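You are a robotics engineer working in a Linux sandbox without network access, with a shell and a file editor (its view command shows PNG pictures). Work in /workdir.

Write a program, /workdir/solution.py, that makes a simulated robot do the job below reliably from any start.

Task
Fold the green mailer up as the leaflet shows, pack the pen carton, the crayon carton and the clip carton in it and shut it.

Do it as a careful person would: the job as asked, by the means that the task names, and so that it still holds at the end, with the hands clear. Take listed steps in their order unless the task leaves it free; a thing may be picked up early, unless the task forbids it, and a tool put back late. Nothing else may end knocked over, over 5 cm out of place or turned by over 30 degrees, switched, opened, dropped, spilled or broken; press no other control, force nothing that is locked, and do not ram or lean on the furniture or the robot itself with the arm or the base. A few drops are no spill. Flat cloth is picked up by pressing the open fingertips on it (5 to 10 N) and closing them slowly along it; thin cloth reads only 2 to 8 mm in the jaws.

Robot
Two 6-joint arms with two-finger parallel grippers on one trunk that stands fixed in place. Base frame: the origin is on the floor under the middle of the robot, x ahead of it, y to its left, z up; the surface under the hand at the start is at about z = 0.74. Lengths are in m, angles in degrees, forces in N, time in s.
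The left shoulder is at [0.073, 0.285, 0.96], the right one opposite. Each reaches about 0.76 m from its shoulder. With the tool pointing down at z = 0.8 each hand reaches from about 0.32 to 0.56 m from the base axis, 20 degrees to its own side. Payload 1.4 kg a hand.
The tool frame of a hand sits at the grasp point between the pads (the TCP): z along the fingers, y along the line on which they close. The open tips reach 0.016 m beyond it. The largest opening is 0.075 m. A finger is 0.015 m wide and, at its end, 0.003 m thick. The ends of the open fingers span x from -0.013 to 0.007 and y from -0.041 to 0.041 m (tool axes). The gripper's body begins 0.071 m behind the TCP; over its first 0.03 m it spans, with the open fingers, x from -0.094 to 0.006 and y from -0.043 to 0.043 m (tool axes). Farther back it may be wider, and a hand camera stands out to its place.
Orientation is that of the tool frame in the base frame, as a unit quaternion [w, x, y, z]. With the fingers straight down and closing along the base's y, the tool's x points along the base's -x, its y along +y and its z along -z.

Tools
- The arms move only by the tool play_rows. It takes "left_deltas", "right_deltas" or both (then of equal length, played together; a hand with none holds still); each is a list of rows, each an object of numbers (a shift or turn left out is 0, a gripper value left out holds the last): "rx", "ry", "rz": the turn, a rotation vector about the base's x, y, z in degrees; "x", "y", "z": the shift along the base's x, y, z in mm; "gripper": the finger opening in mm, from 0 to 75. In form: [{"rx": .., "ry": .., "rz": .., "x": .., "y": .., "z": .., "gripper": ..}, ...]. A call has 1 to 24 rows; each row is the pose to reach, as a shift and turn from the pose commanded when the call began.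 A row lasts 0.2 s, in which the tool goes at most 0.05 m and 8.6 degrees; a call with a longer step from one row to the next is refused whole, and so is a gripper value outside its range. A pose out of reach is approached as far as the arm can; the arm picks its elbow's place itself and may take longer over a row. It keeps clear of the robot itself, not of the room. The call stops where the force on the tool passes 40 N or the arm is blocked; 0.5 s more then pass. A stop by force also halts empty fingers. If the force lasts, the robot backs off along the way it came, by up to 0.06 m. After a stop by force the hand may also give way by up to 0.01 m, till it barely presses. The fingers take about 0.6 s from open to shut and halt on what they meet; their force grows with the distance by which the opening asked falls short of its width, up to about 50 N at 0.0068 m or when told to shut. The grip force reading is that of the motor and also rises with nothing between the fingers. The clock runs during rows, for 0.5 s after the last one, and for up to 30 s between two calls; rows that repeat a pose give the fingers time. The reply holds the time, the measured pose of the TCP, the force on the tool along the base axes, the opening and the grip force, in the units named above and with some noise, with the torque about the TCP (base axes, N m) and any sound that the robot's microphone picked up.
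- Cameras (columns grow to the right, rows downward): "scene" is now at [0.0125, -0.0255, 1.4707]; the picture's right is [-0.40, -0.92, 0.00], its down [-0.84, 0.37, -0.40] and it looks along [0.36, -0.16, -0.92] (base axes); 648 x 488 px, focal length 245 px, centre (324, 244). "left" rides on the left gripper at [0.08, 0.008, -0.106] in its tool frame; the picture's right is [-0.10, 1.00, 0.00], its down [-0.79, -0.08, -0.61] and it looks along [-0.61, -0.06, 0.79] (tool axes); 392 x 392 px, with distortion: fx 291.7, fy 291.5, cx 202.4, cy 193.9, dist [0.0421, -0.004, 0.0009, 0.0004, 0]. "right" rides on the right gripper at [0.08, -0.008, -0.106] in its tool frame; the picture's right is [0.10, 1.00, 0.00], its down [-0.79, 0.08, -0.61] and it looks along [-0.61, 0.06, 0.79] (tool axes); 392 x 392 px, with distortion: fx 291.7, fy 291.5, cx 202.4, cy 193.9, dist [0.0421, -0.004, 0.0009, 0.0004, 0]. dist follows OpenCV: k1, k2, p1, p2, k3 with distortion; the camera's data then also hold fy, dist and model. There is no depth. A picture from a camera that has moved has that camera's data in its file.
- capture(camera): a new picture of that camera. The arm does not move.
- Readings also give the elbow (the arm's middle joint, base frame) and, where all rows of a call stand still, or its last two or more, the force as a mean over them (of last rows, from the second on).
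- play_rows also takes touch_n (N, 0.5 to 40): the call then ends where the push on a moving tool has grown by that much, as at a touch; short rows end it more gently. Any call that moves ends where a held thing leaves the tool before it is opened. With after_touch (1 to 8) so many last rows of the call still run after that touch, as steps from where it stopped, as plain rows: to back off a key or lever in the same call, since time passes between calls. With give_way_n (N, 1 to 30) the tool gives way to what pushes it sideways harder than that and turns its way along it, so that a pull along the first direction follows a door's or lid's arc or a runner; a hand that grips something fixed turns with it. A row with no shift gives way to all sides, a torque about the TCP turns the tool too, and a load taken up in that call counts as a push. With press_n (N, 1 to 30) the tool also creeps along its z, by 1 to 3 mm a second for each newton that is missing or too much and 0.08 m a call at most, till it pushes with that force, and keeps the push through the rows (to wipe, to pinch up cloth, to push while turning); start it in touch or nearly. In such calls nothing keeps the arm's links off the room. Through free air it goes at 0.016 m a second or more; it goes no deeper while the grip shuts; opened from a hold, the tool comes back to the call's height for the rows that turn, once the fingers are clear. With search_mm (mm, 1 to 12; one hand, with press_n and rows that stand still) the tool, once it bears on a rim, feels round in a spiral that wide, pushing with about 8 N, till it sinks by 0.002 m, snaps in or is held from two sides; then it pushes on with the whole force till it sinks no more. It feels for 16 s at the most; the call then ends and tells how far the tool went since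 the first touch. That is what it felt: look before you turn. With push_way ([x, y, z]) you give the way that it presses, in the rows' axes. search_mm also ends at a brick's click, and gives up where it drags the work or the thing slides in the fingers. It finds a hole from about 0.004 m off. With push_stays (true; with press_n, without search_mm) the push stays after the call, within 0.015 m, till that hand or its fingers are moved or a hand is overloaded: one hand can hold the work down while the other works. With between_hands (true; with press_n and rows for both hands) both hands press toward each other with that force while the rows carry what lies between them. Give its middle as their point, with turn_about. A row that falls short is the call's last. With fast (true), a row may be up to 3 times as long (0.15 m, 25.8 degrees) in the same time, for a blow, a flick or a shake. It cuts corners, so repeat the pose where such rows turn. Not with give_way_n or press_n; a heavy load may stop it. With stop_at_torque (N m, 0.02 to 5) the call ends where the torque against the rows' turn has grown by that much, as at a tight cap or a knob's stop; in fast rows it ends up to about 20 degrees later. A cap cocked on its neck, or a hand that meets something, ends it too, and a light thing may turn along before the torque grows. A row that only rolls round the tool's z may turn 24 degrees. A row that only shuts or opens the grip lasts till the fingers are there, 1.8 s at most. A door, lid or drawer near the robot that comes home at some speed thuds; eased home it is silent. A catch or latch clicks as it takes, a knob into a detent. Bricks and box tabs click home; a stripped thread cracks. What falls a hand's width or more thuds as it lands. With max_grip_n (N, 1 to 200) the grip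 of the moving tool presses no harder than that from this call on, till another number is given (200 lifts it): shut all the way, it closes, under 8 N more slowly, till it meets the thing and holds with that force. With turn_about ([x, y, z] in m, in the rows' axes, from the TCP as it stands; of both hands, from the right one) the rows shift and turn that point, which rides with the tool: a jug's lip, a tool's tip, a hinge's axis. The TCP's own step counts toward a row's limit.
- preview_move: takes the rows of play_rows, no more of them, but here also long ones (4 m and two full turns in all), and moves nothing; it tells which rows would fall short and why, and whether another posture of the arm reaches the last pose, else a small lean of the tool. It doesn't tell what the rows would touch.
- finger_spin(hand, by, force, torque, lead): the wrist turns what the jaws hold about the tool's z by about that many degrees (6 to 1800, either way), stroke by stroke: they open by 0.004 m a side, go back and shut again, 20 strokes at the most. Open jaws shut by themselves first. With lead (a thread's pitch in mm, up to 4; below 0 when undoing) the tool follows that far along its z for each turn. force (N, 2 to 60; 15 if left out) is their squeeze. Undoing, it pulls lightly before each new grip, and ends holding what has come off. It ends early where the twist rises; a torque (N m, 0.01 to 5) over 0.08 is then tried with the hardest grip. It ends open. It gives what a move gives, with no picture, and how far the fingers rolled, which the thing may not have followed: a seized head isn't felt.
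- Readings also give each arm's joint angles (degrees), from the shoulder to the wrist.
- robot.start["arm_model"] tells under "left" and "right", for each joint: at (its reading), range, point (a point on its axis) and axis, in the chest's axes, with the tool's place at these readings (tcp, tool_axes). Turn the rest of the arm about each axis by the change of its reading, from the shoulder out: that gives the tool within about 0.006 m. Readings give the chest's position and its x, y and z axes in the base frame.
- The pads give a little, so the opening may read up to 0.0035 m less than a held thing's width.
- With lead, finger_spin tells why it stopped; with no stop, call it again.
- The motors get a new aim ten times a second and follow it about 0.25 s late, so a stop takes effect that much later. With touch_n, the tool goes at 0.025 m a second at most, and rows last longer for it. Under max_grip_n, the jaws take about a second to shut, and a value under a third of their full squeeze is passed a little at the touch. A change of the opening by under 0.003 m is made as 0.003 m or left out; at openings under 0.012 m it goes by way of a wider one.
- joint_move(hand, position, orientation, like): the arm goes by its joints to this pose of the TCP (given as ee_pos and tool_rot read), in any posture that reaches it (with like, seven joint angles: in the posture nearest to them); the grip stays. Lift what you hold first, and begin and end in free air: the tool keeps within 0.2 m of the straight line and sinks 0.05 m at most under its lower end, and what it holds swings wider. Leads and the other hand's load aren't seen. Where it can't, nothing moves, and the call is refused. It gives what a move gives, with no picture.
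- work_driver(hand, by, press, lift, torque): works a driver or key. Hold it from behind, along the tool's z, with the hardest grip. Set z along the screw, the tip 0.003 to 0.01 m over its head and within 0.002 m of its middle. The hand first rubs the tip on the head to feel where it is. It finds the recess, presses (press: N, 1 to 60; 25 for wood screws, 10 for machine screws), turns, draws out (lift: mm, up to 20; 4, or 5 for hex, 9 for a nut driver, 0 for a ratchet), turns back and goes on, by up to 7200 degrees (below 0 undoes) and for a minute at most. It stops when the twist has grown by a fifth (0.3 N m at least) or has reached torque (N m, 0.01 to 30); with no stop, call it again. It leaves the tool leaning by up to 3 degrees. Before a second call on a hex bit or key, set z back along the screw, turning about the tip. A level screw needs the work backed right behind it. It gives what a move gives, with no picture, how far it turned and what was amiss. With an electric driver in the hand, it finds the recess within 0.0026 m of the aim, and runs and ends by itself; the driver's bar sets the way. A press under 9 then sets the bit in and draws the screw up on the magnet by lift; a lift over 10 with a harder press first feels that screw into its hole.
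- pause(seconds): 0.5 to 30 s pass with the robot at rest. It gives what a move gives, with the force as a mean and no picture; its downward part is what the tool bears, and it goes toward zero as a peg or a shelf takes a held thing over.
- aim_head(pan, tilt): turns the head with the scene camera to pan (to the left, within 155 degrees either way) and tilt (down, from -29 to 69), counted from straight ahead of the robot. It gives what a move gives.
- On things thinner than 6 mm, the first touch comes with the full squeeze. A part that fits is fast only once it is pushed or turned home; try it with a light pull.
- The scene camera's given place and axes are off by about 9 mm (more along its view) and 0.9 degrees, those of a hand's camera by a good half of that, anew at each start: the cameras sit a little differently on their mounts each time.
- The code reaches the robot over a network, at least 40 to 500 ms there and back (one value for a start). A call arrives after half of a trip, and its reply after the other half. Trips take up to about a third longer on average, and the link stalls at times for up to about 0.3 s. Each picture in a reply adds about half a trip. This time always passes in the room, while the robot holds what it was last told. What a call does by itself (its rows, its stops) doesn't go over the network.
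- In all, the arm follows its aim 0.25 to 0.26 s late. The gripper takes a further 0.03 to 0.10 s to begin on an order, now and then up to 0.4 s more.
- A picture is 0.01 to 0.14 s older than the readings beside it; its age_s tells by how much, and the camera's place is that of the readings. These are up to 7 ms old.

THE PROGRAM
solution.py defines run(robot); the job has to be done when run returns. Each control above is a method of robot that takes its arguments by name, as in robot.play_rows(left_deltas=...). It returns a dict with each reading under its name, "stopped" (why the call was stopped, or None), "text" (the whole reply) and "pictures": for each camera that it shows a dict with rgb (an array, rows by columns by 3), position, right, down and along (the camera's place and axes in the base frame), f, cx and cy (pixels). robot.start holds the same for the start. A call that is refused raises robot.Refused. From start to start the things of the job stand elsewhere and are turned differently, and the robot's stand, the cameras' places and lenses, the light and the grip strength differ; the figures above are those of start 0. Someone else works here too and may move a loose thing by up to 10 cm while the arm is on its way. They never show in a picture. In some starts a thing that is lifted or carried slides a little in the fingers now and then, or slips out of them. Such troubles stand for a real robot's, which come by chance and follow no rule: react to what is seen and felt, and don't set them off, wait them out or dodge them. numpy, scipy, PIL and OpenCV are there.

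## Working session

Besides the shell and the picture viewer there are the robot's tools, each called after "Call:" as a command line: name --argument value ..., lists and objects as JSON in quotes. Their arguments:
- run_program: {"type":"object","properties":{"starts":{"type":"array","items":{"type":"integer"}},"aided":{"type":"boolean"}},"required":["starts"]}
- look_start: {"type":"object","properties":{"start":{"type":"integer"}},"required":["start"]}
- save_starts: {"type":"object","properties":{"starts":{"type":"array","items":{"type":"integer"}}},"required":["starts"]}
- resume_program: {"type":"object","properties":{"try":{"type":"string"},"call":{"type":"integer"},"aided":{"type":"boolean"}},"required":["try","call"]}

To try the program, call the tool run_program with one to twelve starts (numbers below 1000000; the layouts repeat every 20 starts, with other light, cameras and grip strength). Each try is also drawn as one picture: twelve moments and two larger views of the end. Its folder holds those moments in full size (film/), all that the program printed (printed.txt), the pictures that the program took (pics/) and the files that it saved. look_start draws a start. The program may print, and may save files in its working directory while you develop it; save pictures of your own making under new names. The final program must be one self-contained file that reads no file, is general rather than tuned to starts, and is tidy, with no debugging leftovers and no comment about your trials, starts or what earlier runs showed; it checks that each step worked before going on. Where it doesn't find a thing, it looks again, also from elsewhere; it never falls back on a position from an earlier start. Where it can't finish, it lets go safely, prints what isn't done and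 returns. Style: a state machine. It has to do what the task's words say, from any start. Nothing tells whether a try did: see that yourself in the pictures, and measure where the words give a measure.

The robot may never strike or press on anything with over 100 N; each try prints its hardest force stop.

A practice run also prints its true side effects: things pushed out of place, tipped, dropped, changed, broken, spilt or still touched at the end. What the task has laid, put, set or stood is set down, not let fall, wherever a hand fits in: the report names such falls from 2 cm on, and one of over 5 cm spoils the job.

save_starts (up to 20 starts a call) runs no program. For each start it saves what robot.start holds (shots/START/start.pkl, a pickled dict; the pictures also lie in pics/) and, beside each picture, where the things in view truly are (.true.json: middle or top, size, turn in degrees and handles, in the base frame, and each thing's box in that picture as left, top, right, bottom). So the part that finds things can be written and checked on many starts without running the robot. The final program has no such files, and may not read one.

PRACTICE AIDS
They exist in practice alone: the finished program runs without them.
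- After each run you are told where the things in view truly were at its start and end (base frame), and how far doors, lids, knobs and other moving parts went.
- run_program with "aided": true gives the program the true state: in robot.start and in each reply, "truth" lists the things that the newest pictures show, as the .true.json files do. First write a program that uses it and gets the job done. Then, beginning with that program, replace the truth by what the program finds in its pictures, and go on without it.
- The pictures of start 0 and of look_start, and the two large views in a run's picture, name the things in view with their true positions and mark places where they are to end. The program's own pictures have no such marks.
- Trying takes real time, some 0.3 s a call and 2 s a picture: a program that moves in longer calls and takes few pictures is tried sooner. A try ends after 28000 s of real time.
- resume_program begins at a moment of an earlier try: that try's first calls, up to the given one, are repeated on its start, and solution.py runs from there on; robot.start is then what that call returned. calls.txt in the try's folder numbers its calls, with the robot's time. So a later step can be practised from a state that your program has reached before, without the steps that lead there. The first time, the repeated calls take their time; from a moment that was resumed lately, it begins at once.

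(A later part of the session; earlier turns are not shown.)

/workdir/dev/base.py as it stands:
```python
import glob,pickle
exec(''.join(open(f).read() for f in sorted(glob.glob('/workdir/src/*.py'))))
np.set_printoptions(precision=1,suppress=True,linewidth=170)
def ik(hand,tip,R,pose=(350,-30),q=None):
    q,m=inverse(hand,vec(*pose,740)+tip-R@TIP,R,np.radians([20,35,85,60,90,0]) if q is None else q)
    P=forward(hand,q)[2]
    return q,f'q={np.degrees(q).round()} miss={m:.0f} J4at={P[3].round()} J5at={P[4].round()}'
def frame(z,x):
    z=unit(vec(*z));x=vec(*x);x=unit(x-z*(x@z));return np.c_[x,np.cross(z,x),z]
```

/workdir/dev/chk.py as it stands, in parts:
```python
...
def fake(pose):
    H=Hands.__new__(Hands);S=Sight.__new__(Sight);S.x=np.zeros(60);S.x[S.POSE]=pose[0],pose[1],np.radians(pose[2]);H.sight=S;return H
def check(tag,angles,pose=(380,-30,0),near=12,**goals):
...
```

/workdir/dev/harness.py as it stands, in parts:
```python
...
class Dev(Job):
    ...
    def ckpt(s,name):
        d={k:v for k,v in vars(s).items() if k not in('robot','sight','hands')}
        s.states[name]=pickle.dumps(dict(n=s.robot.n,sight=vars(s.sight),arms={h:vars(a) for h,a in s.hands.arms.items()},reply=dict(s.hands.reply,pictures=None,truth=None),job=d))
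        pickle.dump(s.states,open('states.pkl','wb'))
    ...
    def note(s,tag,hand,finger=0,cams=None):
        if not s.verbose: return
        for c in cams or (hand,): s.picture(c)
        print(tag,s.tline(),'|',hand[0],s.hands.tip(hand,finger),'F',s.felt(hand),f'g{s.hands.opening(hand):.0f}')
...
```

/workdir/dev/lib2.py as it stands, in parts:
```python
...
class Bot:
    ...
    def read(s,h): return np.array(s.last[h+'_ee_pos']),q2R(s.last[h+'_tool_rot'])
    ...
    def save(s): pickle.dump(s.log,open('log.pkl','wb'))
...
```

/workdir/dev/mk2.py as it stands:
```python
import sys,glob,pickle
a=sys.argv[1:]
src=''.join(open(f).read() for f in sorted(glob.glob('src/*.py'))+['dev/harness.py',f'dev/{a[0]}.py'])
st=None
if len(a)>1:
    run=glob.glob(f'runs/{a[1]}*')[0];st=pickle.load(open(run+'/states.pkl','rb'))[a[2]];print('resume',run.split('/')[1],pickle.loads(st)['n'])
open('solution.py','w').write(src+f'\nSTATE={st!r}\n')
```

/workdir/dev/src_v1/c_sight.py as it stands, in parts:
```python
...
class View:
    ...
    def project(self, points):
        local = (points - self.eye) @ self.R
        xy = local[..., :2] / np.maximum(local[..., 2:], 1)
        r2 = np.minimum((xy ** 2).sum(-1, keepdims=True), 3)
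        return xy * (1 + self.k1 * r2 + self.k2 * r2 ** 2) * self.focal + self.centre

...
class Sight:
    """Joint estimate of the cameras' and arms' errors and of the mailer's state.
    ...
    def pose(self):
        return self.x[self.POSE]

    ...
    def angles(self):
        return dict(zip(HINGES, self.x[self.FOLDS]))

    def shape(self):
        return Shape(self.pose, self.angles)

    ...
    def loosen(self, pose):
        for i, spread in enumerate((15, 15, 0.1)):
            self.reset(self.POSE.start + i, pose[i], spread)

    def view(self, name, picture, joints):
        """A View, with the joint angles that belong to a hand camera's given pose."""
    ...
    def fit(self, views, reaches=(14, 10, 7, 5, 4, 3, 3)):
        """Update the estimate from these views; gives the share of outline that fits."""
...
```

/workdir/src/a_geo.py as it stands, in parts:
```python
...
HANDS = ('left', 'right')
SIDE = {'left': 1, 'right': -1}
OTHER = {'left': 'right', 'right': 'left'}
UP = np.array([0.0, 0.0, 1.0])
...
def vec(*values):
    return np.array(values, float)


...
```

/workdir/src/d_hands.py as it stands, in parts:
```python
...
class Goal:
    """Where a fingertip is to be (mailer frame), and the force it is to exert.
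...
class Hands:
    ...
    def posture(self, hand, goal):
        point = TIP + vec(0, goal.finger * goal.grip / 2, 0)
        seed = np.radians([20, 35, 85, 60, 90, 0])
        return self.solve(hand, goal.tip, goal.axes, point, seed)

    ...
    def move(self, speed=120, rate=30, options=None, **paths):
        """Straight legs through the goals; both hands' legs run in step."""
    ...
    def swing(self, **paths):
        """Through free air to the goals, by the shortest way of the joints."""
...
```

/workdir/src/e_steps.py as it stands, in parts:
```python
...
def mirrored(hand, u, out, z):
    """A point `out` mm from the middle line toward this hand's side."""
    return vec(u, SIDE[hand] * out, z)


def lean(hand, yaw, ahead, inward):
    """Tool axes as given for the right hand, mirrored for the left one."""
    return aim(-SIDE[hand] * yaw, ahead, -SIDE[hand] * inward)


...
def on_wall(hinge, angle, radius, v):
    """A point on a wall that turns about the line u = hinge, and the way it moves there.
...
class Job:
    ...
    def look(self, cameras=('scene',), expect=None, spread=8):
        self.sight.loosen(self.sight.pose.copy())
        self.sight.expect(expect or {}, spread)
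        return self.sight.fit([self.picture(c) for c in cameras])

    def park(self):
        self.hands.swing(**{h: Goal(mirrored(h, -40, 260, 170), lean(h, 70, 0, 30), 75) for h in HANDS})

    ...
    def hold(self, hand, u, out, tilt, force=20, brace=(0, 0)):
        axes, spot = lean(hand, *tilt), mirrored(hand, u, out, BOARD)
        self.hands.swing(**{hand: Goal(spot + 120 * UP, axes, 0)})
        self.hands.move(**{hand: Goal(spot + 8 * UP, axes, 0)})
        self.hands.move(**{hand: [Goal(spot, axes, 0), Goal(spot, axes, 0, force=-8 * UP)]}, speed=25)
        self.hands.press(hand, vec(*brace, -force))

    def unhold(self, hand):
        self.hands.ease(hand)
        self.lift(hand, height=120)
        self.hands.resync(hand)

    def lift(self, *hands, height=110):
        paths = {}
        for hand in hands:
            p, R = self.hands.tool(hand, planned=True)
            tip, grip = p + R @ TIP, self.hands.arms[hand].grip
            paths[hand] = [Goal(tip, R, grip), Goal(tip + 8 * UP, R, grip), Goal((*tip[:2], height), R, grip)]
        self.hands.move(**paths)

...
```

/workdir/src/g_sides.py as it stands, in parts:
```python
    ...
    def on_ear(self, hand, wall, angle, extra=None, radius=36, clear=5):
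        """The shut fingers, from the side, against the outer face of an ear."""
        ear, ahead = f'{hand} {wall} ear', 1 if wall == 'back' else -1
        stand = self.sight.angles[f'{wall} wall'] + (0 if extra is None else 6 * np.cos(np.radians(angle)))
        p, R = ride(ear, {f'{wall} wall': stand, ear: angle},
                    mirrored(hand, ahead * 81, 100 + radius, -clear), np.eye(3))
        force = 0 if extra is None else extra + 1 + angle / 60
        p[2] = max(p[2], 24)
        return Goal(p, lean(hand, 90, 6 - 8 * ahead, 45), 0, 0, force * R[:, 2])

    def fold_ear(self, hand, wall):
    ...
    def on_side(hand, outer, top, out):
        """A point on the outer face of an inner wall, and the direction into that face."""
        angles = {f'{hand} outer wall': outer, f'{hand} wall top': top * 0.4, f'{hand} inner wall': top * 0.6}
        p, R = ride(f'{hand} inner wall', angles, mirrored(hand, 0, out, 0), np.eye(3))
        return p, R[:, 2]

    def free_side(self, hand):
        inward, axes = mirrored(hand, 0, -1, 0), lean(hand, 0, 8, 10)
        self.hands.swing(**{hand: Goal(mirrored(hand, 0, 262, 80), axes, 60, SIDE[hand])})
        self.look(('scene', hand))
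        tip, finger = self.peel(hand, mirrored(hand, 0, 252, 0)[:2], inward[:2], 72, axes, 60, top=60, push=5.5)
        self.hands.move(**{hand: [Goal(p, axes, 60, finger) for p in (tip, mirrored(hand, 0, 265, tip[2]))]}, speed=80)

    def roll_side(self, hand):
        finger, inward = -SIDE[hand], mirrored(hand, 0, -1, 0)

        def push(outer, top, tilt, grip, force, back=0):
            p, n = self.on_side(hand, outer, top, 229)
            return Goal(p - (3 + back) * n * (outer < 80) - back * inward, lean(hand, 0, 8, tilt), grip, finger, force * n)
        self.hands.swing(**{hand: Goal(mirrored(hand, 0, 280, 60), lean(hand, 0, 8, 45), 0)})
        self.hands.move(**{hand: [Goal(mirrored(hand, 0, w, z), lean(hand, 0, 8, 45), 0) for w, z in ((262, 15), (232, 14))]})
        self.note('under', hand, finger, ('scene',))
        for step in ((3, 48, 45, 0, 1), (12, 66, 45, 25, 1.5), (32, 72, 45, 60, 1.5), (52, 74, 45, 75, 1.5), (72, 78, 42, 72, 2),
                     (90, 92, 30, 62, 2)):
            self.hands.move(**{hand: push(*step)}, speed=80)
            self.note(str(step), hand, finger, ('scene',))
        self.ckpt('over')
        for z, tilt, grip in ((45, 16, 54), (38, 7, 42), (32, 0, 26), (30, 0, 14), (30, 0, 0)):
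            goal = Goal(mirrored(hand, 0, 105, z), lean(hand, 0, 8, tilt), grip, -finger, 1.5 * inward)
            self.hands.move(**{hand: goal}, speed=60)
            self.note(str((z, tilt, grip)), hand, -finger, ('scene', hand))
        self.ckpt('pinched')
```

Call:
resume_program --try "040_start8" --call 166 --aided true

```text
start 8: the program ran to its end; ended at 282 s after 34 calls; force stops 0; side effects: none; picture: runs/045_start8/film.png
truly, at the start (base frame, m): green mailer middle [0.373, -0.047, 0.741], turned -86.0 degrees; pen carton middle [0.566, 0.187, 0.748], turned -64.0 degrees; green mailer inside top [0.377, -0.047, 0.743], turned -86.0 degrees; crayon carton middle [0.404, 0.281, 0.748], turned -97.0 degrees; clip carton middle [0.422, -0.38, 0.749], turned -116.0 degrees; green mailer right front ear middle [0.291, -0.179, 0.741], turned to -0.0 degrees (shut 90.0, open 0.0); green mailer front wall middle [0.28, -0.054, 0.741], turned to 0.0 degrees (shut 90.0, open 0.0); green mailer right outer wall middle [0.383, -0.187, 0.741], turned to -0.0 degrees (shut 90.0, open 0.0); green mailer right wall top middle [0.386, -0.226, 0.741], turned to 0.0 degrees (shut 90.0, open 0.0); green mailer right inner wall middle [0.389, -0.265, 0.741], turned to 0.0 degrees (shut 90.0, open 0.0); green mailer right back ear middle [0.473, -0.165, 0.741], turned to 0.0 degrees (shut 90.0, open 0.0); green mailer back wall middle [0.466, -0.04, 0.741], turned to -0.0 degrees (shut 90.0, open 0.0); green mailer left front ear middle [0.272, 0.071, 0.741], turned to -0.0 degrees (shut 90.0, open 0.0); green mailer left outer wall middle [0.363, 0.093, 0.741], turned to -0.0 degrees (shut 90.0, open 0.0); green mailer right lid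 wing middle [0.565, -0.152, 0.741], turned to 0.0 degrees (shut 90.0, open 0.0); green mailer left back ear middle [0.455, 0.085, 0.741], turned to 0.0 degrees (shut 90.0, open 0.0)
truly, at the end (base frame, m): green mailer middle [0.39, -0.05, 0.741], turned -86.0 degrees; pen carton middle [0.566, 0.187, 0.748], turned -64.0 degrees; green mailer inside top [0.394, -0.05, 0.743], turned -86.0 degrees; crayon carton middle [0.404, 0.281, 0.748], turned -97.0 degrees; clip carton middle [0.422, -0.38, 0.749], turned -116.0 degrees; green mailer right front ear middle [0.326, -0.178, 0.774], turned to -21.1 degrees (shut 90.0, open 0.0); green mailer front wall middle [0.327, -0.054, 0.777], turned to 79.2 degrees (shut 90.0, open 0.0); green mailer right outer wall middle [0.399, -0.19, 0.742], turned to 0.0 degrees (shut 90.0, open 0.0); green mailer left inner wall middle [0.375, 0.169, 0.742], turned to -0.0 degrees (shut 90.0, open 0.0); green mailer right wall top middle [0.401, -0.229, 0.742], turned to 0.0 degrees (shut 90.0, open 0.0); green mailer right back ear middle [0.467, -0.17, 0.774], turned to -0.9 degrees (shut 90.0, open 0.0); green mailer left wall top middle [0.378, 0.129, 0.742], turned to -0.0 degrees (shut 90.0, open 0.0); green mailer right lid wing middle [0.502, -0.161, 0.86], turned to 20.0 degrees (shut 90.0, open 0.0); green mailer back wall middle [0.459, -0.046, 0.776], turned to 69.7 degrees (shut 90.0, open 0.0); green mailer left front ear middle [0.31, 0.069, 0.774], turned to -21.1 degrees (shut 90.0, open 0.0); green mailer lid middle [0.502, -0.043, 0.856], turned to -13.5 degrees (shut 90.0, open 0.0)
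truly, parts that move: green mailer right front ear turns from 90 (shut) to 0 (open) degrees: -0 at the start, -42.8 to -0 on the way, -21.1 at the end; green mailer front wall turns from 90 (shut) to 0 (open) degrees: 0 at the start, 0 to 153.3 on the way, 79.2 at the end; green mailer right outer wall turns from 90 (shut) to 0 (open) degrees: -0 at the start, -0 to -0 on the way, 0 at the end; green mailer right wall top turns from 90 (shut) to 0 (open) degrees: 0 at the start, 0 to 0 on the way, 0 at the end; green mailer right inner wall turns from 90 (shut) to 0 (open) degrees: 0 at the start, 0 to 0 on the way, -0 at the end; green mailer right back ear turns from 90 (shut) to 0 (open) degrees: 0 at the start, -1 to 0 on the way, -0.9 at the end; green mailer back wall turns from 90 (shut) to 0 (open) degrees: -0 at the start, -0 to 70.1 on the way, 69.7 at the end; green mailer left front ear turns from 90 (shut) to 0 (open) degrees: -0 at the start, -42.8 to -0 on the way, -21.1 at the end
  look bw=70 fw=70 lid=-14 @391,-47,4 | est [383.6 -34.1   5.9] 0.77 tf~-2 rlw~21
100 bw=70 fw=106 lid=-14 rlw=20 @391,-47,4 | r [-41.8 -60.   58.1] F [ 2.  -0.1 -0.2] g38
140 bw=70 fw=138 lfe=-7 lid=-14 rfe=-7 rlw=20 @391,-47,4 | r [-14.  -61.1  41.9] F [  8.4   2.  -17.3] g37
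vert bw=70 fw=145 lfe=-18 lid=-14 rfe=-18 rlw=20 @391,-47,4 | r [-10.3 -59.2  35.1] F [ 1.6 -0.2 -8.6] g38
press14 bw=70 fw=146 lfe=-21 lid=-14 rfe=-21 rlw=20 @391,-47,4 | r [ -9.4 -59.5  33.1] F [  3.3  -0.2 -15.8] g38
[-2.4, -0.8, 14.7]
press17 bw=70 fw=148 lfe=-27 lid=-14 rfe=-27 rlw=20 @391,-47,4 | r [ -8.  -59.3  30.9] F [  4.3  -0.3 -19.2] g38
[-4.2, -0.8, 17.5]
press20 bw=70 fw=150 lfe=-33 lid=-14 rfe=-33 rlw=20 @391,-47,4 | r [ -6.7 -59.5  29.1] F [  5.4  -0.1 -22.5] g38
[-4.7, -0.1, 20.9]
press23 bw=70 fw=153 lfe=-43 lid=-14 rfe=-43 rlw=20 @391,-47,4 | r [ -5.3 -59.4  26.6] F [  5.8  -0.1 -24.1] g38
[-5.4, -0.6, 22.0]
  look bw=70 fw=79 lfe=-21 lid=-14 rfe=-21 rlw=20 @390,-50,4 | est [382.1 -37.9   5.7] 0.84 tf~-2
```

```bash
cd /workdir
cat > dev/rect.py <<'E'
exec(open('/workdir/dev/base.py').read())
import sys
from PIL import Image,ImageDraw
def load(run):
    return pickle.load(open(glob.glob(f'/workdir/runs/{run}_*')[0]+'/shots.pkl','rb'))
def sight_of(sh):
    S=Sight.__new__(Sight);S.x=sh['x'].copy();S.cov=sh['cov'].copy();S.mount=sh['mount'];return S
def rect(sh,us,vs,z=3,k=6,fit=True):
    S=sight_of(sh);V=S.view(sh['name'],sh['pic'],sh['joints'])
    if fit: S.loosen(S.pose.copy());S.fit([V])
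    U,W=np.meshgrid(np.arange(us[1],us[0],-1/k),np.arange(vs[1],vs[0],-1/k),indexing='ij')
    sp=S.shape();P=np.stack([U,W,0*U+z],-1)@sp.axes.T+sp.origin;px=V.project(P).astype(np.float32)
    im=Image.fromarray(cv2.remap(np.asarray(sh['pic']['rgb']),px[...,0],px[...,1],cv2.INTER_CUBIC));d=ImageDraw.Draw(im)
    for v in range(int(np.ceil(vs[0]/10))*10,int(vs[1]),10): d.line([((vs[1]-v)*k,0),((vs[1]-v)*k,8)],fill='red');d.text(((vs[1]-v)*k-8,9),str(v),fill='red')
    for u in range(int(np.ceil(us[0]/10))*10,int(us[1]),10): d.line([(0,(us[1]-u)*k),(8,(us[1]-u)*k)],fill='red');d.text((10,(us[1]-u)*k-5),str(u),fill='red')
    return im
E
python - <<'E'
exec(open('dev/rect.py').read())
sh=load('020');print([(s['n'],s['name']) for s in sh])
last=sh[-1]
ims=[]
for i in (1,2,5,6):
    s=dict(sh[i],x=last['x'],cov=last['cov']);sg=SIDE[s['name']] if s['name']!='scene' else 1
    vs=(75,265) if sg>0 else (-265,-75)
    ims.append(rect(s,(-62,62),vs,k=4))
W=Image.new('RGB',(2*ims[0].width,2*ims[0].height))
for j,im in enumerate(ims): W.paste(im,((j%2)*im.width,(j//2)*im.height))
W.save('v/a.png')
E
```

```text
[(3, 'scene'), (5, 'left'), (6, 'right'), (8, 'left'), (9, 'right'), (11, 'left'), (12, 'right'), (14, 'left'), (15, 'right'), (17, 'left'), (18, 'right'), (21, 'left'), (22, 'right'), (24, 'left'), (25, 'right'), (27, 'scene'), (31, 'scene'), (32, 'right'), (34, 'right'), (36, 'right'), (38, 'scene'), (39, 'right')]
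```

View /workdir/v/a.png

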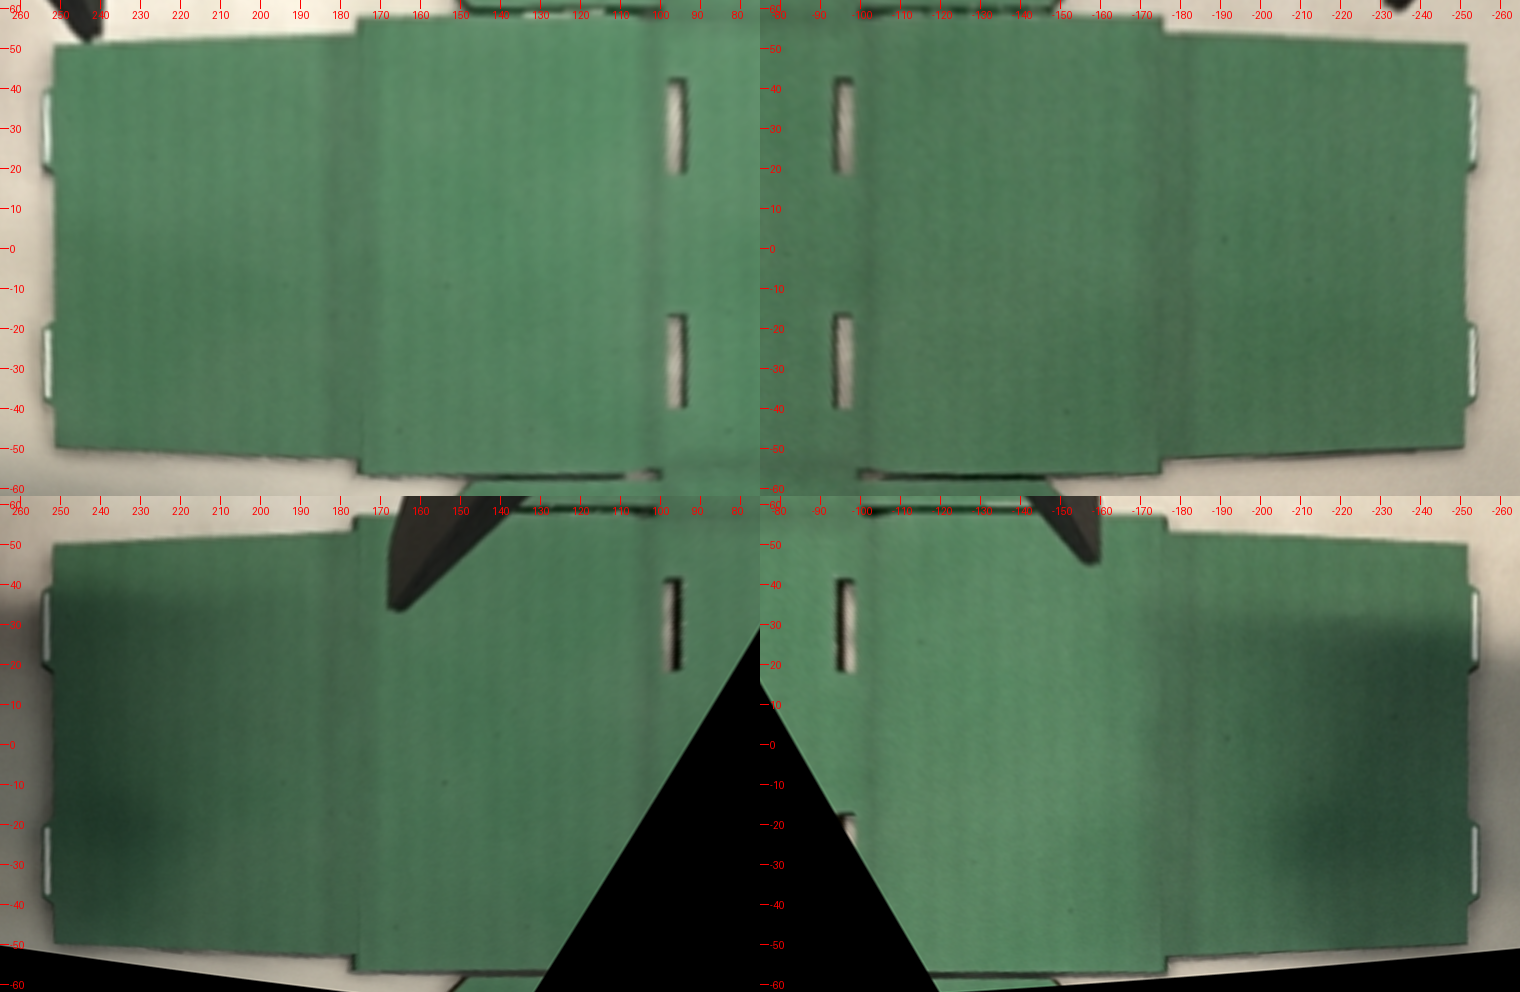

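```bash
cd /workdir
cat > dev/k10.py <<'E'
exec(open('dev/chk.py').read())
A={'back wall':68,'front wall':68,'lid':-14,'right lid wing':20};P=(385,-35,5)
for P in ((385,-35,5),(365,50,-4)):
 H=fake(P)
 for h in HANDS:
  for yaw,ah,inw in ((-90,0,40),(-90,0,50),(-75,8,45),(-90,15,45)):
    o=[]
    for tip in ((89,136,24),(41,77,35),(-89,136,24),(0,85,76)):
        try: q=np.degrees(H.posture(h,Goal(mirrored(h,*tip),lean(h,yaw,ah,inw),0)));o.append(f'J3={q[2]:.0f} J4={q[3]:.0f} J6={q[5]:.0f}')
        except Trouble as e: o.append('--'+str(e)[-32:])
    print(P,h,(yaw,ah,inw),' | '.join(o))
E
python dev/k10.py
```

```text
(385, -35, 5) left (-90, 0, 40) J3=106 J4=18 J6=104 | J3=117 J4=5 J6=118 | J3=153 J4=-17 J6=115 | -- [ 18.  27. 128.   6.  54. 118.]
(385, -35, 5) left (-90, 0, 50) J3=106 J4=12 J6=103 | J3=120 J4=-6 J6=118 | J3=154 J4=-29 J6=114 | -- [ 15.  31. 132.  -6.  44. 118.]
(385, -35, 5) left (-75, 8, 45) J3=112 J4=1 J6=93 | J3=124 J4=-13 J6=106 | J3=158 J4=-38 J6=103 | J3=135 J4=-11 J6=107
(385, -35, 5) left (-90, 15, 45) J3=123 J4=-16 J6=111 | -- [ 18.  40. 133. -28.  56. 118.] | -- [ 17.  39. 166. -60.  56. 118.] | -- [ 20.  26. 144. -26.  57. 118.]
(385, -35, 5) right (-90, 0, 40) J3=82 J4=45 J6=81 | J3=103 J4=29 J6=91 | J3=135 J4=20 J6=75 | J3=114 J4=32 J6=90
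(385, -35, 5) right (-90, 0, 50) J3=78 J4=48 J6=76 | J3=102 J4=28 J6=88 | J3=130 J4=24 J6=68 | J3=114 J4=30 J6=86
(385, -35, 5) right (-75, 8, 45) J3=89 J4=32 J6=68 | J3=110 J4=15 J6=79 | J3=138 J4=10 J6=60 | J3=121 J4=18 J6=77
(385, -35, 5) right (-90, 15, 45) J3=102 J4=15 J6=86 | J3=121 J4=-2 J6=98 | J3=147 J4=-5 J6=77 | J3=132 J4=2 J6=96
(365, 50, -4) left (-90, 0, 40) J3=91 J4=42 J6=79 | J3=111 J4=26 J6=90 | J3=140 J4=19 J6=72 | J3=121 J4=30 J6=88
(365, 50, -4) left (-90, 0, 50) J3=87 J4=45 J6=74 | J3=109 J4=26 J6=86 | J3=135 J4=24 J6=63 | J3=120 J4=29 J6=83
(365, 50, -4) left (-75, 8, 45) J3=97 J4=30 J6=66 | J3=117 J4=12 J6=77 | J3=143 J4=10 J6=55 | J3=127 J4=16 J6=75
(365, 50, -4) left (-90, 15, 45) J3=109 J4=13 J6=84 | J3=127 J4=-5 J6=96 | J3=151 J4=-4 J6=71 | J3=137 J4=1 J6=94
(365, 50, -4) right (-90, 0, 40) J3=110 J4=14 J6=106 | -- [ 20.  39. 121.   2.  54. 118.] | -- [ 20.  28. 156. -23.  54. 118.] | -- [ 22.  25. 131.   3.  55. 118.]
(365, 50, -4) right (-90, 0, 50) J3=111 J4=8 J6=106 | -- [ 17.  43. 124. -10.  44. 118.] | J3=157 J4=-37 J6=118 | -- [ 19.  30. 135. -10.  45. 118.]
(365, 50, -4) right (-75, 8, 45) J3=117 J4=-3 J6=95 | J3=127 J4=-16 J6=108 | J3=161 J4=-44 J6=107 | J3=138 J4=-14 J6=110
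(365, 50, -4) right (-90, 15, 45) J3=127 J4=-20 J6=114 | -- [ 21.  39. 136. -32.  58. 118.] | -- [ 22.  42. 168. -67.  58. 118.] | -- [ 24.  25. 146. -29.  59. 118.]
```

```bash
cd /workdir; python - <<'E'
s=open('src/g_sides.py').read()
s=s.replace("lean(hand, 90, 6 - 8 * ahead, 45)","lean(hand, -78, 2 - 5 * ahead, 40)")
open('src/g_sides.py','w').write(s)
E
cat > dev/k7.py <<'E'
exec(open('dev/chk.py').read())
A={'back wall':70,'front wall':70,'lid':-14}
def HG(h,u,o,t,f,b=(0,0)): return Goal(mirrored(h,u,o,3),lean(h,*t),0,force=(*b,-f))
j=Job.__new__(Job);j.sight=type('S',(),{'angles':A})
h,o='left','right'
for P in ((385,-35,5),):
 L=HG(o,0,40,(80,5,25),20)
 for w in ('front','back'):
  for a,kw in ((0,dict(radius=75,clear=26)),(0,dict(clear=24)),(50,dict(extra=0)),(90,dict(extra=0)),(135,dict(extra=0))):
    g=j.on_ear(h,w,a,**kw);check(f'{w} {a} {g.tip.round()}',dict(A,**{f'{h} {w} ear':a}),P,near=6,**{h:g,o:L})
 B=dict(A,**{f'{h} {w} ear':70 for w in ('front','back')})
 R=Goal((0,-105,45),lean('right',0,8,16),54,-1)
 check('pull',B,P,near=8,left=Goal((0,88,74),lean(h,-80,0,50),75,0,(0,0,-10)),right=R)
 B.update({'back wall':90,'front wall':90,'left front ear':90,'left back ear':90})
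 check('pull',B,P,near=8,left=Goal((0,75,62),lean(h,-80,0,50),15,0,(0,0,-10)),right=R)
E
python dev/k7.py
```

```text
front 0 [-91. 175.  24.]: [l bodyz23] [r] gap 189/178 (tip-corner)
front 0 [-89. 136.  24.]: [l J6lim12 bodyz23 f-1>lfe:6] [r] gap 150/142 (tip-corner)
front 50 [-41. 128.  32.]: [l bodyz30 f-1>lfe:1 tip+1>lfe:0 tip-1>lfe:0] [r] gap 134/125 (tip-corner)
front 90 [-31. 107.  37.]: [l J6lim10 tip+1>lfe:0 tip-1>lfe:0] [r] gap 114/102 (tip-corner)
front 135 [-39.  79.  36.]: [l J6lim4 f+1>lfe:4 tip+1>lfe:0 tip-1>lfe:0] [r] gap 90/82 (tip-corner)
back 0 [ 91. 175.  24.]: [l bodyz27] [r] gap 183/183 (cam-corner)
back 0 [ 89. 136.  24.]: [l bodyz27 f+1>lbe:3] [r] gap 147/147 (cam-corner)
back 50 [ 41. 128.  32.]: [l bodyz34 f+1>lbe:1 f-1>lbe:4 tip+1>lbe:0 tip-1>lbe:0] [r] gap 138/132 (tip-tip)
back 90 [ 31. 107.  37.]: [l tip+1>lbe:0 tip-1>lbe:0] [r] gap 116/109 (tip-tip)
back 135 [39. 79. 36.]: [l tip+1>lbe:2 tip-1>lbe:0] [r] gap 92/89 (tip-corner)
pull: [l J6lim9 f+1>lfe:0 f-1>lbe:2 tip+1>lfe:0] [r] gap 128/128 (tip-tip)
pull: [l J6lim6 f+1>lfe:0 f-1>lbe:0 tip+1>lfe:2 tip-1>lbe:5] [r body>lid:0 body>rlw:0 body>tf:6 f-1>rlw:8] gap 115/115 (tip-tip)
```

```bash
cd /workdir; python - <<'E'
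s=open('src/g_sides.py').read()
s=s.replace("mirrored(hand, 0, out, 0), np.eye(3))","mirrored(hand, -8, out, 0), np.eye(3))")
a=s.index("    def roll_side")
s=s[:a]+'''    def roll_side(self, hand):
        """Raise the outer wall and lay the inner wall over the ears, ending astride of both."""
        finger = -SIDE[hand]

        def push(outer, top, tilt, grip, force):
            p, n = self.on_side(hand, outer, top, 229)
            return Goal(p - 3 * n * (outer < 80), lean(hand, 0, 15, tilt), grip, finger, force * n)
        under = [Goal(mirrored(hand, -8, w, z), lean(hand, 0, 15, 45), 0) for w, z in ((280, 60), (262, 15), (232, 14))]
        self.hands.swing(**{hand: under[0]})
        self.hands.move(**{hand: under[1:]})
        steps = ((3, 48, 45, 0, 1), (12, 66, 45, 25, 1.5), (32, 72, 45, 60, 1.5), (52, 74, 45, 75, 1.5),
                 (72, 78, 42, 72, 2), (90, 92, 30, 62, 2))
        self.hands.move(**{hand: [push(*step) for step in steps] + [self.astride(hand, 45, 14, 52)]}, speed=80)
        self.note('astride', hand, -finger, ('scene',))

    @staticmethod
    def astride(hand, z, tilt, grip, down=0):
        return Goal(mirrored(hand, -8, 106, z), lean(hand, 0, 15, tilt), grip, SIDE[hand], mirrored(hand, 0, -1, -down))

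    def draw_walls(self, hand):
        """Stand both end walls upright by the top edges of this side's two ears."""
        axes = lean(hand, -80, 0, 50)

        def on(out, z, grip, down):
            return Goal(mirrored(hand, 0, out, z), axes, grip, 0, -down * UP)
        self.hands.swing(**{hand: on(92, 120, 75, 0)})
        self.hands.move(**{hand: on(92, 82, 75, 0)})
        self.hands.move(**{hand: [on(92, 72, 75, 0), on(92, 70, 75, 9)]}, speed=25)
        self.note('on ears', hand, 0, ('scene', hand))
        for step in ((88, 67, 55, 10), (82, 63, 35, 10), (78, 58, 18, 10)):
            self.hands.move(**{hand: [on(*step)] * 2}, speed=25)
            self.note(str(step), hand, 0, ('scene',))
'''
open('src/g_sides.py','w').write(s)
E
cat > dev/z7.py <<'E'
def job(j):
    H=j.hands
    for h in ('left','right'):
        o=OTHER[h]
        j.hold(o,0,45,(80,5,25),20,(0,2*SIDE[h]));j.look()
        for w in ('front','back'):
            j.verbose=False;j.fold_ear(h,w);j.verbose=True;j.look(('scene',h),{f'{h} {w} ear':72})
        if h=='left': j.unhold(o);j.park()
    j.ckpt('ears')
    j.free_side('right');j.look(('scene','right'),{'right wall top':4,'right inner wall':27});j.ckpt('freed')
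    j.roll_side('right');j.unhold('left');j.ckpt('astride')
    j.look(('scene',),{'right outer wall':90,'right wall top':16,'right inner wall':95})
    j.draw_walls('left');j.ckpt('drawn')
E
python dev/mk2.py z7 040 front
```

```text
resume 040_start8 166
```

Call:
resume_program --try "040_start8" --call 166 --aided true

```text
start 8: the program ran to its end; ended at 369 s after 88 calls; force stops 0; side effects: pen mailer right inner is still touched; pen mailer left back ear is still touched; picture: runs/046_start8/film.png
truly, at the start (base frame, m): green mailer middle [0.373, -0.047, 0.741], turned -86.0 degrees; pen carton middle [0.566, 0.187, 0.748], turned -64.0 degrees; green mailer inside top [0.377, -0.047, 0.743], turned -86.0 degrees; crayon carton middle [0.404, 0.281, 0.748], turned -97.0 degrees; clip carton middle [0.422, -0.38, 0.749], turned -116.0 degrees; green mailer right front ear middle [0.291, -0.179, 0.741], turned to -0.0 degrees (shut 90.0, open 0.0); green mailer front wall middle [0.28, -0.054, 0.741], turned to 0.0 degrees (shut 90.0, open 0.0); green mailer right outer wall middle [0.383, -0.187, 0.741], turned to -0.0 degrees (shut 90.0, open 0.0); green mailer right wall top middle [0.386, -0.226, 0.741], turned to 0.0 degrees (shut 90.0, open 0.0); green mailer right inner wall middle [0.389, -0.265, 0.741], turned to 0.0 degrees (shut 90.0, open 0.0); green mailer right back ear middle [0.473, -0.165, 0.741], turned to 0.0 degrees (shut 90.0, open 0.0); green mailer back wall middle [0.466, -0.04, 0.741], turned to -0.0 degrees (shut 90.0, open 0.0); green mailer left front ear middle [0.272, 0.071, 0.741], turned to -0.0 degrees (shut 90.0, open 0.0); green mailer left outer wall middle [0.363, 0.093, 0.741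], turned to -0.0 degrees (shut 90.0, open 0.0); green mailer right lid wing middle [0.565, -0.152, 0.741], turned to 0.0 degrees (shut 90.0, open 0.0); green mailer left back ear middle [0.455, 0.085, 0.741], turned to 0.0 degrees (shut 90.0, open 0.0)
truly, at the end (base frame, m): green mailer middle [0.391, -0.047, 0.741], turned -86.0 degrees; pen carton middle [0.566, 0.187, 0.748], turned -64.0 degrees; green mailer inside top [0.395, -0.046, 0.743], turned -86.0 degrees; crayon carton middle [0.404, 0.281, 0.748], turned -97.0 degrees; clip carton middle [0.422, -0.38, 0.749], turned -116.0 degrees; green mailer right wall top middle [0.397, -0.131, 0.814], turned to 48.8 degrees (shut 90.0, open 0.0); green mailer right inner wall middle [0.394, -0.093, 0.805], turned to 45.7 degrees (shut 90.0, open 0.0); green mailer right outer wall middle [0.398, -0.142, 0.777], turned to 102.6 degrees (shut 90.0, open 0.0); green mailer left back ear middle [0.428, 0.056, 0.783], turned to 90.5 degrees (shut 90.0, open 0.0); green mailer right front ear middle [0.342, -0.139, 0.783], turned to 115.3 degrees (shut 90.0, open 0.0); green mailer right back ear middle [0.449, -0.123, 0.78], turned to 141.0 degrees (shut 90.0, open 0.0); green mailer left front ear middle [0.328, 0.058, 0.784], turned to 68.3 degrees (shut 90.0, open 0.0); green mailer left outer wall middle [0.381, 0.093, 0.742], turned to 0.1 degrees (shut 90.0, open 0.0); green mailer left lid wing middle [0.492, 0.08, 0.856], turned to 0.2 degrees (shut 90.0, open 0.0); green mailer front wall middle [0.315, -0.052, 0.772], turned to 58.2 degrees (shut 90.0, open 0.0); green mailer back wall middle [0.459, -0.042, 0.776], turned to 70.9 degrees (shut 90.0, open 0.0)
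truly, parts that move: green mailer right front ear turns from 90 (shut) to 0 (open) degrees: -0 at the start, -0.6 to 145.5 on the way, 115.3 at the end; green mailer front wall turns from 90 (shut) to 0 (open) degrees: 0 at the start, 0 to 76.7 on the way, 58.2 at the end; green mailer right outer wall turns from 90 (shut) to 0 (open) degrees: -0 at the start, -0 to 103.1 on the way, 102.6 at the end; green mailer right wall top turns from 90 (shut) to 0 (open) degrees: 0 at the start, 0 to 49.7 on the way, 48.8 at the end; green mailer right inner wall turns from 90 (shut) to 0 (open) degrees: 0 at the start, 0 to 45.7 on the way, 45.7 at the end; green mailer right back ear turns from 90 (shut) to 0 (open) degrees: 0 at the start, -1 to 141 on the way, 141 at the end; green mailer back wall turns from 90 (shut) to 0 (open) degrees: -0 at the start, -0 to 78.7 on the way, 70.9 at the end; green mailer left front ear turns from 90 (shut) to 0 (open) degrees: -0 at the start, -0.6 to 139.2 on the way, 68.3 at the end
  look bw=70 fw=70 lid=-14 rlw=20 @391,-47,4 | est [383.5 -34.7   6. ] 0.79 tf~-2
  look bw=70 fw=60 lfe=71 @391,-47,4 | est [383.3 -34.4   5.9] 0.71 lid~-13 tf~-3 rlw~21
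  look bw=62 fw=60 lbe=70 lfe=71 @391,-47,4 | est [383.2 -33.9   6. ] 0.7 lid~-13 tf~-3 rlw~21
  look bw=62 fw=60 lbe=70 lfe=71 lid=-14 @391,-47,4 | est [382.9 -33.8   5.8] 0.81 tf~-3 rlw~21
  look bw=62 fw=56 lbe=70 lfe=71 lid=-14 rfe=75 @391,-47,4 | est [383.1 -34.4   5.9] 0.79 tf~-4 rlw~22
  look bw=59 fw=56 lbe=70 lfe=71 rbe=71 rfe=75 rlw=20 @391,-47,4 | est [383.  -34.4   5.9] 0.79 lid~-13 tf~-4
  look bw=59 fw=56 lbe=70 lfe=71 rbe=71 rfe=75 @391,-47,4 | est [383.1 -34.6   5.9] 0.81 lid~-13 tf~-4 rlw~20
landed bw=59 fw=56 lbe=70 lfe=71 rbe=71 rfe=75 @391,-47,4 | r [  -1.  -259.7   -0.4] F [ 0.   0.8 -4.4] g60
slid bw=59 fw=56 lbe=70 lfe=71 rbe=71 rfe=75 @391,-47,4 | r [  -1.4 -256.9   -0.6] F [ 0.4  4.1 -5.2] g60
engaged bw=59 fw=56 lbe=70 lfe=71 rbe=71 rfe=75 @391,-47,4 | r [  -1.4 -255.3   -0.5] F [ 0.3  7.2 -5.2] g61
peeled bw=59 fw=56 lbe=70 lfe=71 rbe=71 rfe=75 riw=39 rwt=19 @391,-47,4 | r [  -1.3 -217.2   62.7] F [-0.   4.7 -1.8] g60
  look bw=59 fw=56 lbe=70 lfe=71 rbe=71 rfe=75 riw=15 rwt=4 @391,-47,4 | est [383.1 -35.    5.9] 0.8 lid~-14 tf~-4 rlw~19
astride bw=58 fw=58 lbe=70 lfe=71 rbe=118 rfe=116 riw=43 row=103 rwt=50 @391,-47,4 | r [ -5.6 -98.7  54.1] F [ 1.6  1.9 -8.5] g52
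  look bw=58 fw=58 lbe=70 lfe=71 lid=-14 rbe=118 rfe=116 riw=44 rlw=20 row=103 rwt=49 @391,-47,4 | est [382.6 -34.2   5.8] 0.72 tf~-4
on ears bw=58 fw=58 lbe=70 lfe=68 rbe=118 rfe=116 riw=44 row=103 rwt=49 @391,-47,4 | l [-0.7 95.2 70.3] F [-0.1 -1.1 -5.4] g75
(88, 67, 55, 10) bw=62 fw=58 lbe=73 lfe=68 rbe=122 rfe=116 riw=45 row=103 rwt=49 @391,-47,4 | l [ 2.7 90.6 70.4] F [-0.  -3.9 -7.7] g55
(82, 63, 35, 10) fw=58 lbe=85 lfe=68 rbe=130 rfe=116 riw=45 row=103 rwt=49 @391,-47,4 | l [ 3.7 80.4 70.6] F [ 0.7 -2.6 -7.4] g35
(78, 58, 18, 10) bw=71 fw=58 lbe=90 lfe=68 rbe=141 rfe=115 riw=46 row=103 rwt=49 @391,-47,4 | l [ 5.8 74.2 70.3] F [ 0.5 -2.  -7.8] g18
```

```bash
cd /workdir; python - <<'E'
s=open('src/g_sides.py').read()
s=s.replace('''    @staticmethod
    def on_side(''','''    def nudge_wall(self, hand, wall):
        """Folding an ear drags its wall outward; push the wall back up."""
        ahead = 1 if wall == 'back' else -1

        def push(angle, out, force=0.0):
            p, n = on_wall(56.5, angle, 42, SIDE[hand] * out)
            mirror = vec(ahead, 1, 1)
            return Goal((p - 7 * n) * mirror, lean(hand, -78, 2 - 5 * ahead, 40), 0, 0, force * n * mirror)
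        start = self.sight.angles[f'{wall} wall'] - 20
        outside = push(start, 150)
        outside.tip[2] += 25
        self.hands.swing(**{hand: outside})
        self.hands.move(**{hand: [push(start, 80), push(70, 80, 1), push(86, 80, 3)]}, speed=80)
        self.note('nudged', hand, 0, ('scene',))
        self.hands.move(**{hand: [push(60, 80), push(45, 80), outside]}, speed=80)

    @staticmethod
    def on_side(''')
s=s.replace("mirrored(hand, 0, -1, -down))","-down * UP)")
open('src/g_sides.py','w').write(s)
E
cat > dev/z8.py <<'E'
def job(j):
    H=j.hands
    for w in ('front','back'): j.nudge_wall('right',w);j.lift('right',height=150)
    H.swing(right=Goal(mirrored('right', -8, 280, 120), lean('right', 0, 15, 45), 0))
    j.unhold('left');j.look(('scene',),{'front wall':70,'back wall':70});j.ckpt('nudged')
    j.draw_walls('left');j.ckpt('drawn')
E
python dev/mk2.py z8 046 freed
```

```text
resume 046_start8 230
```

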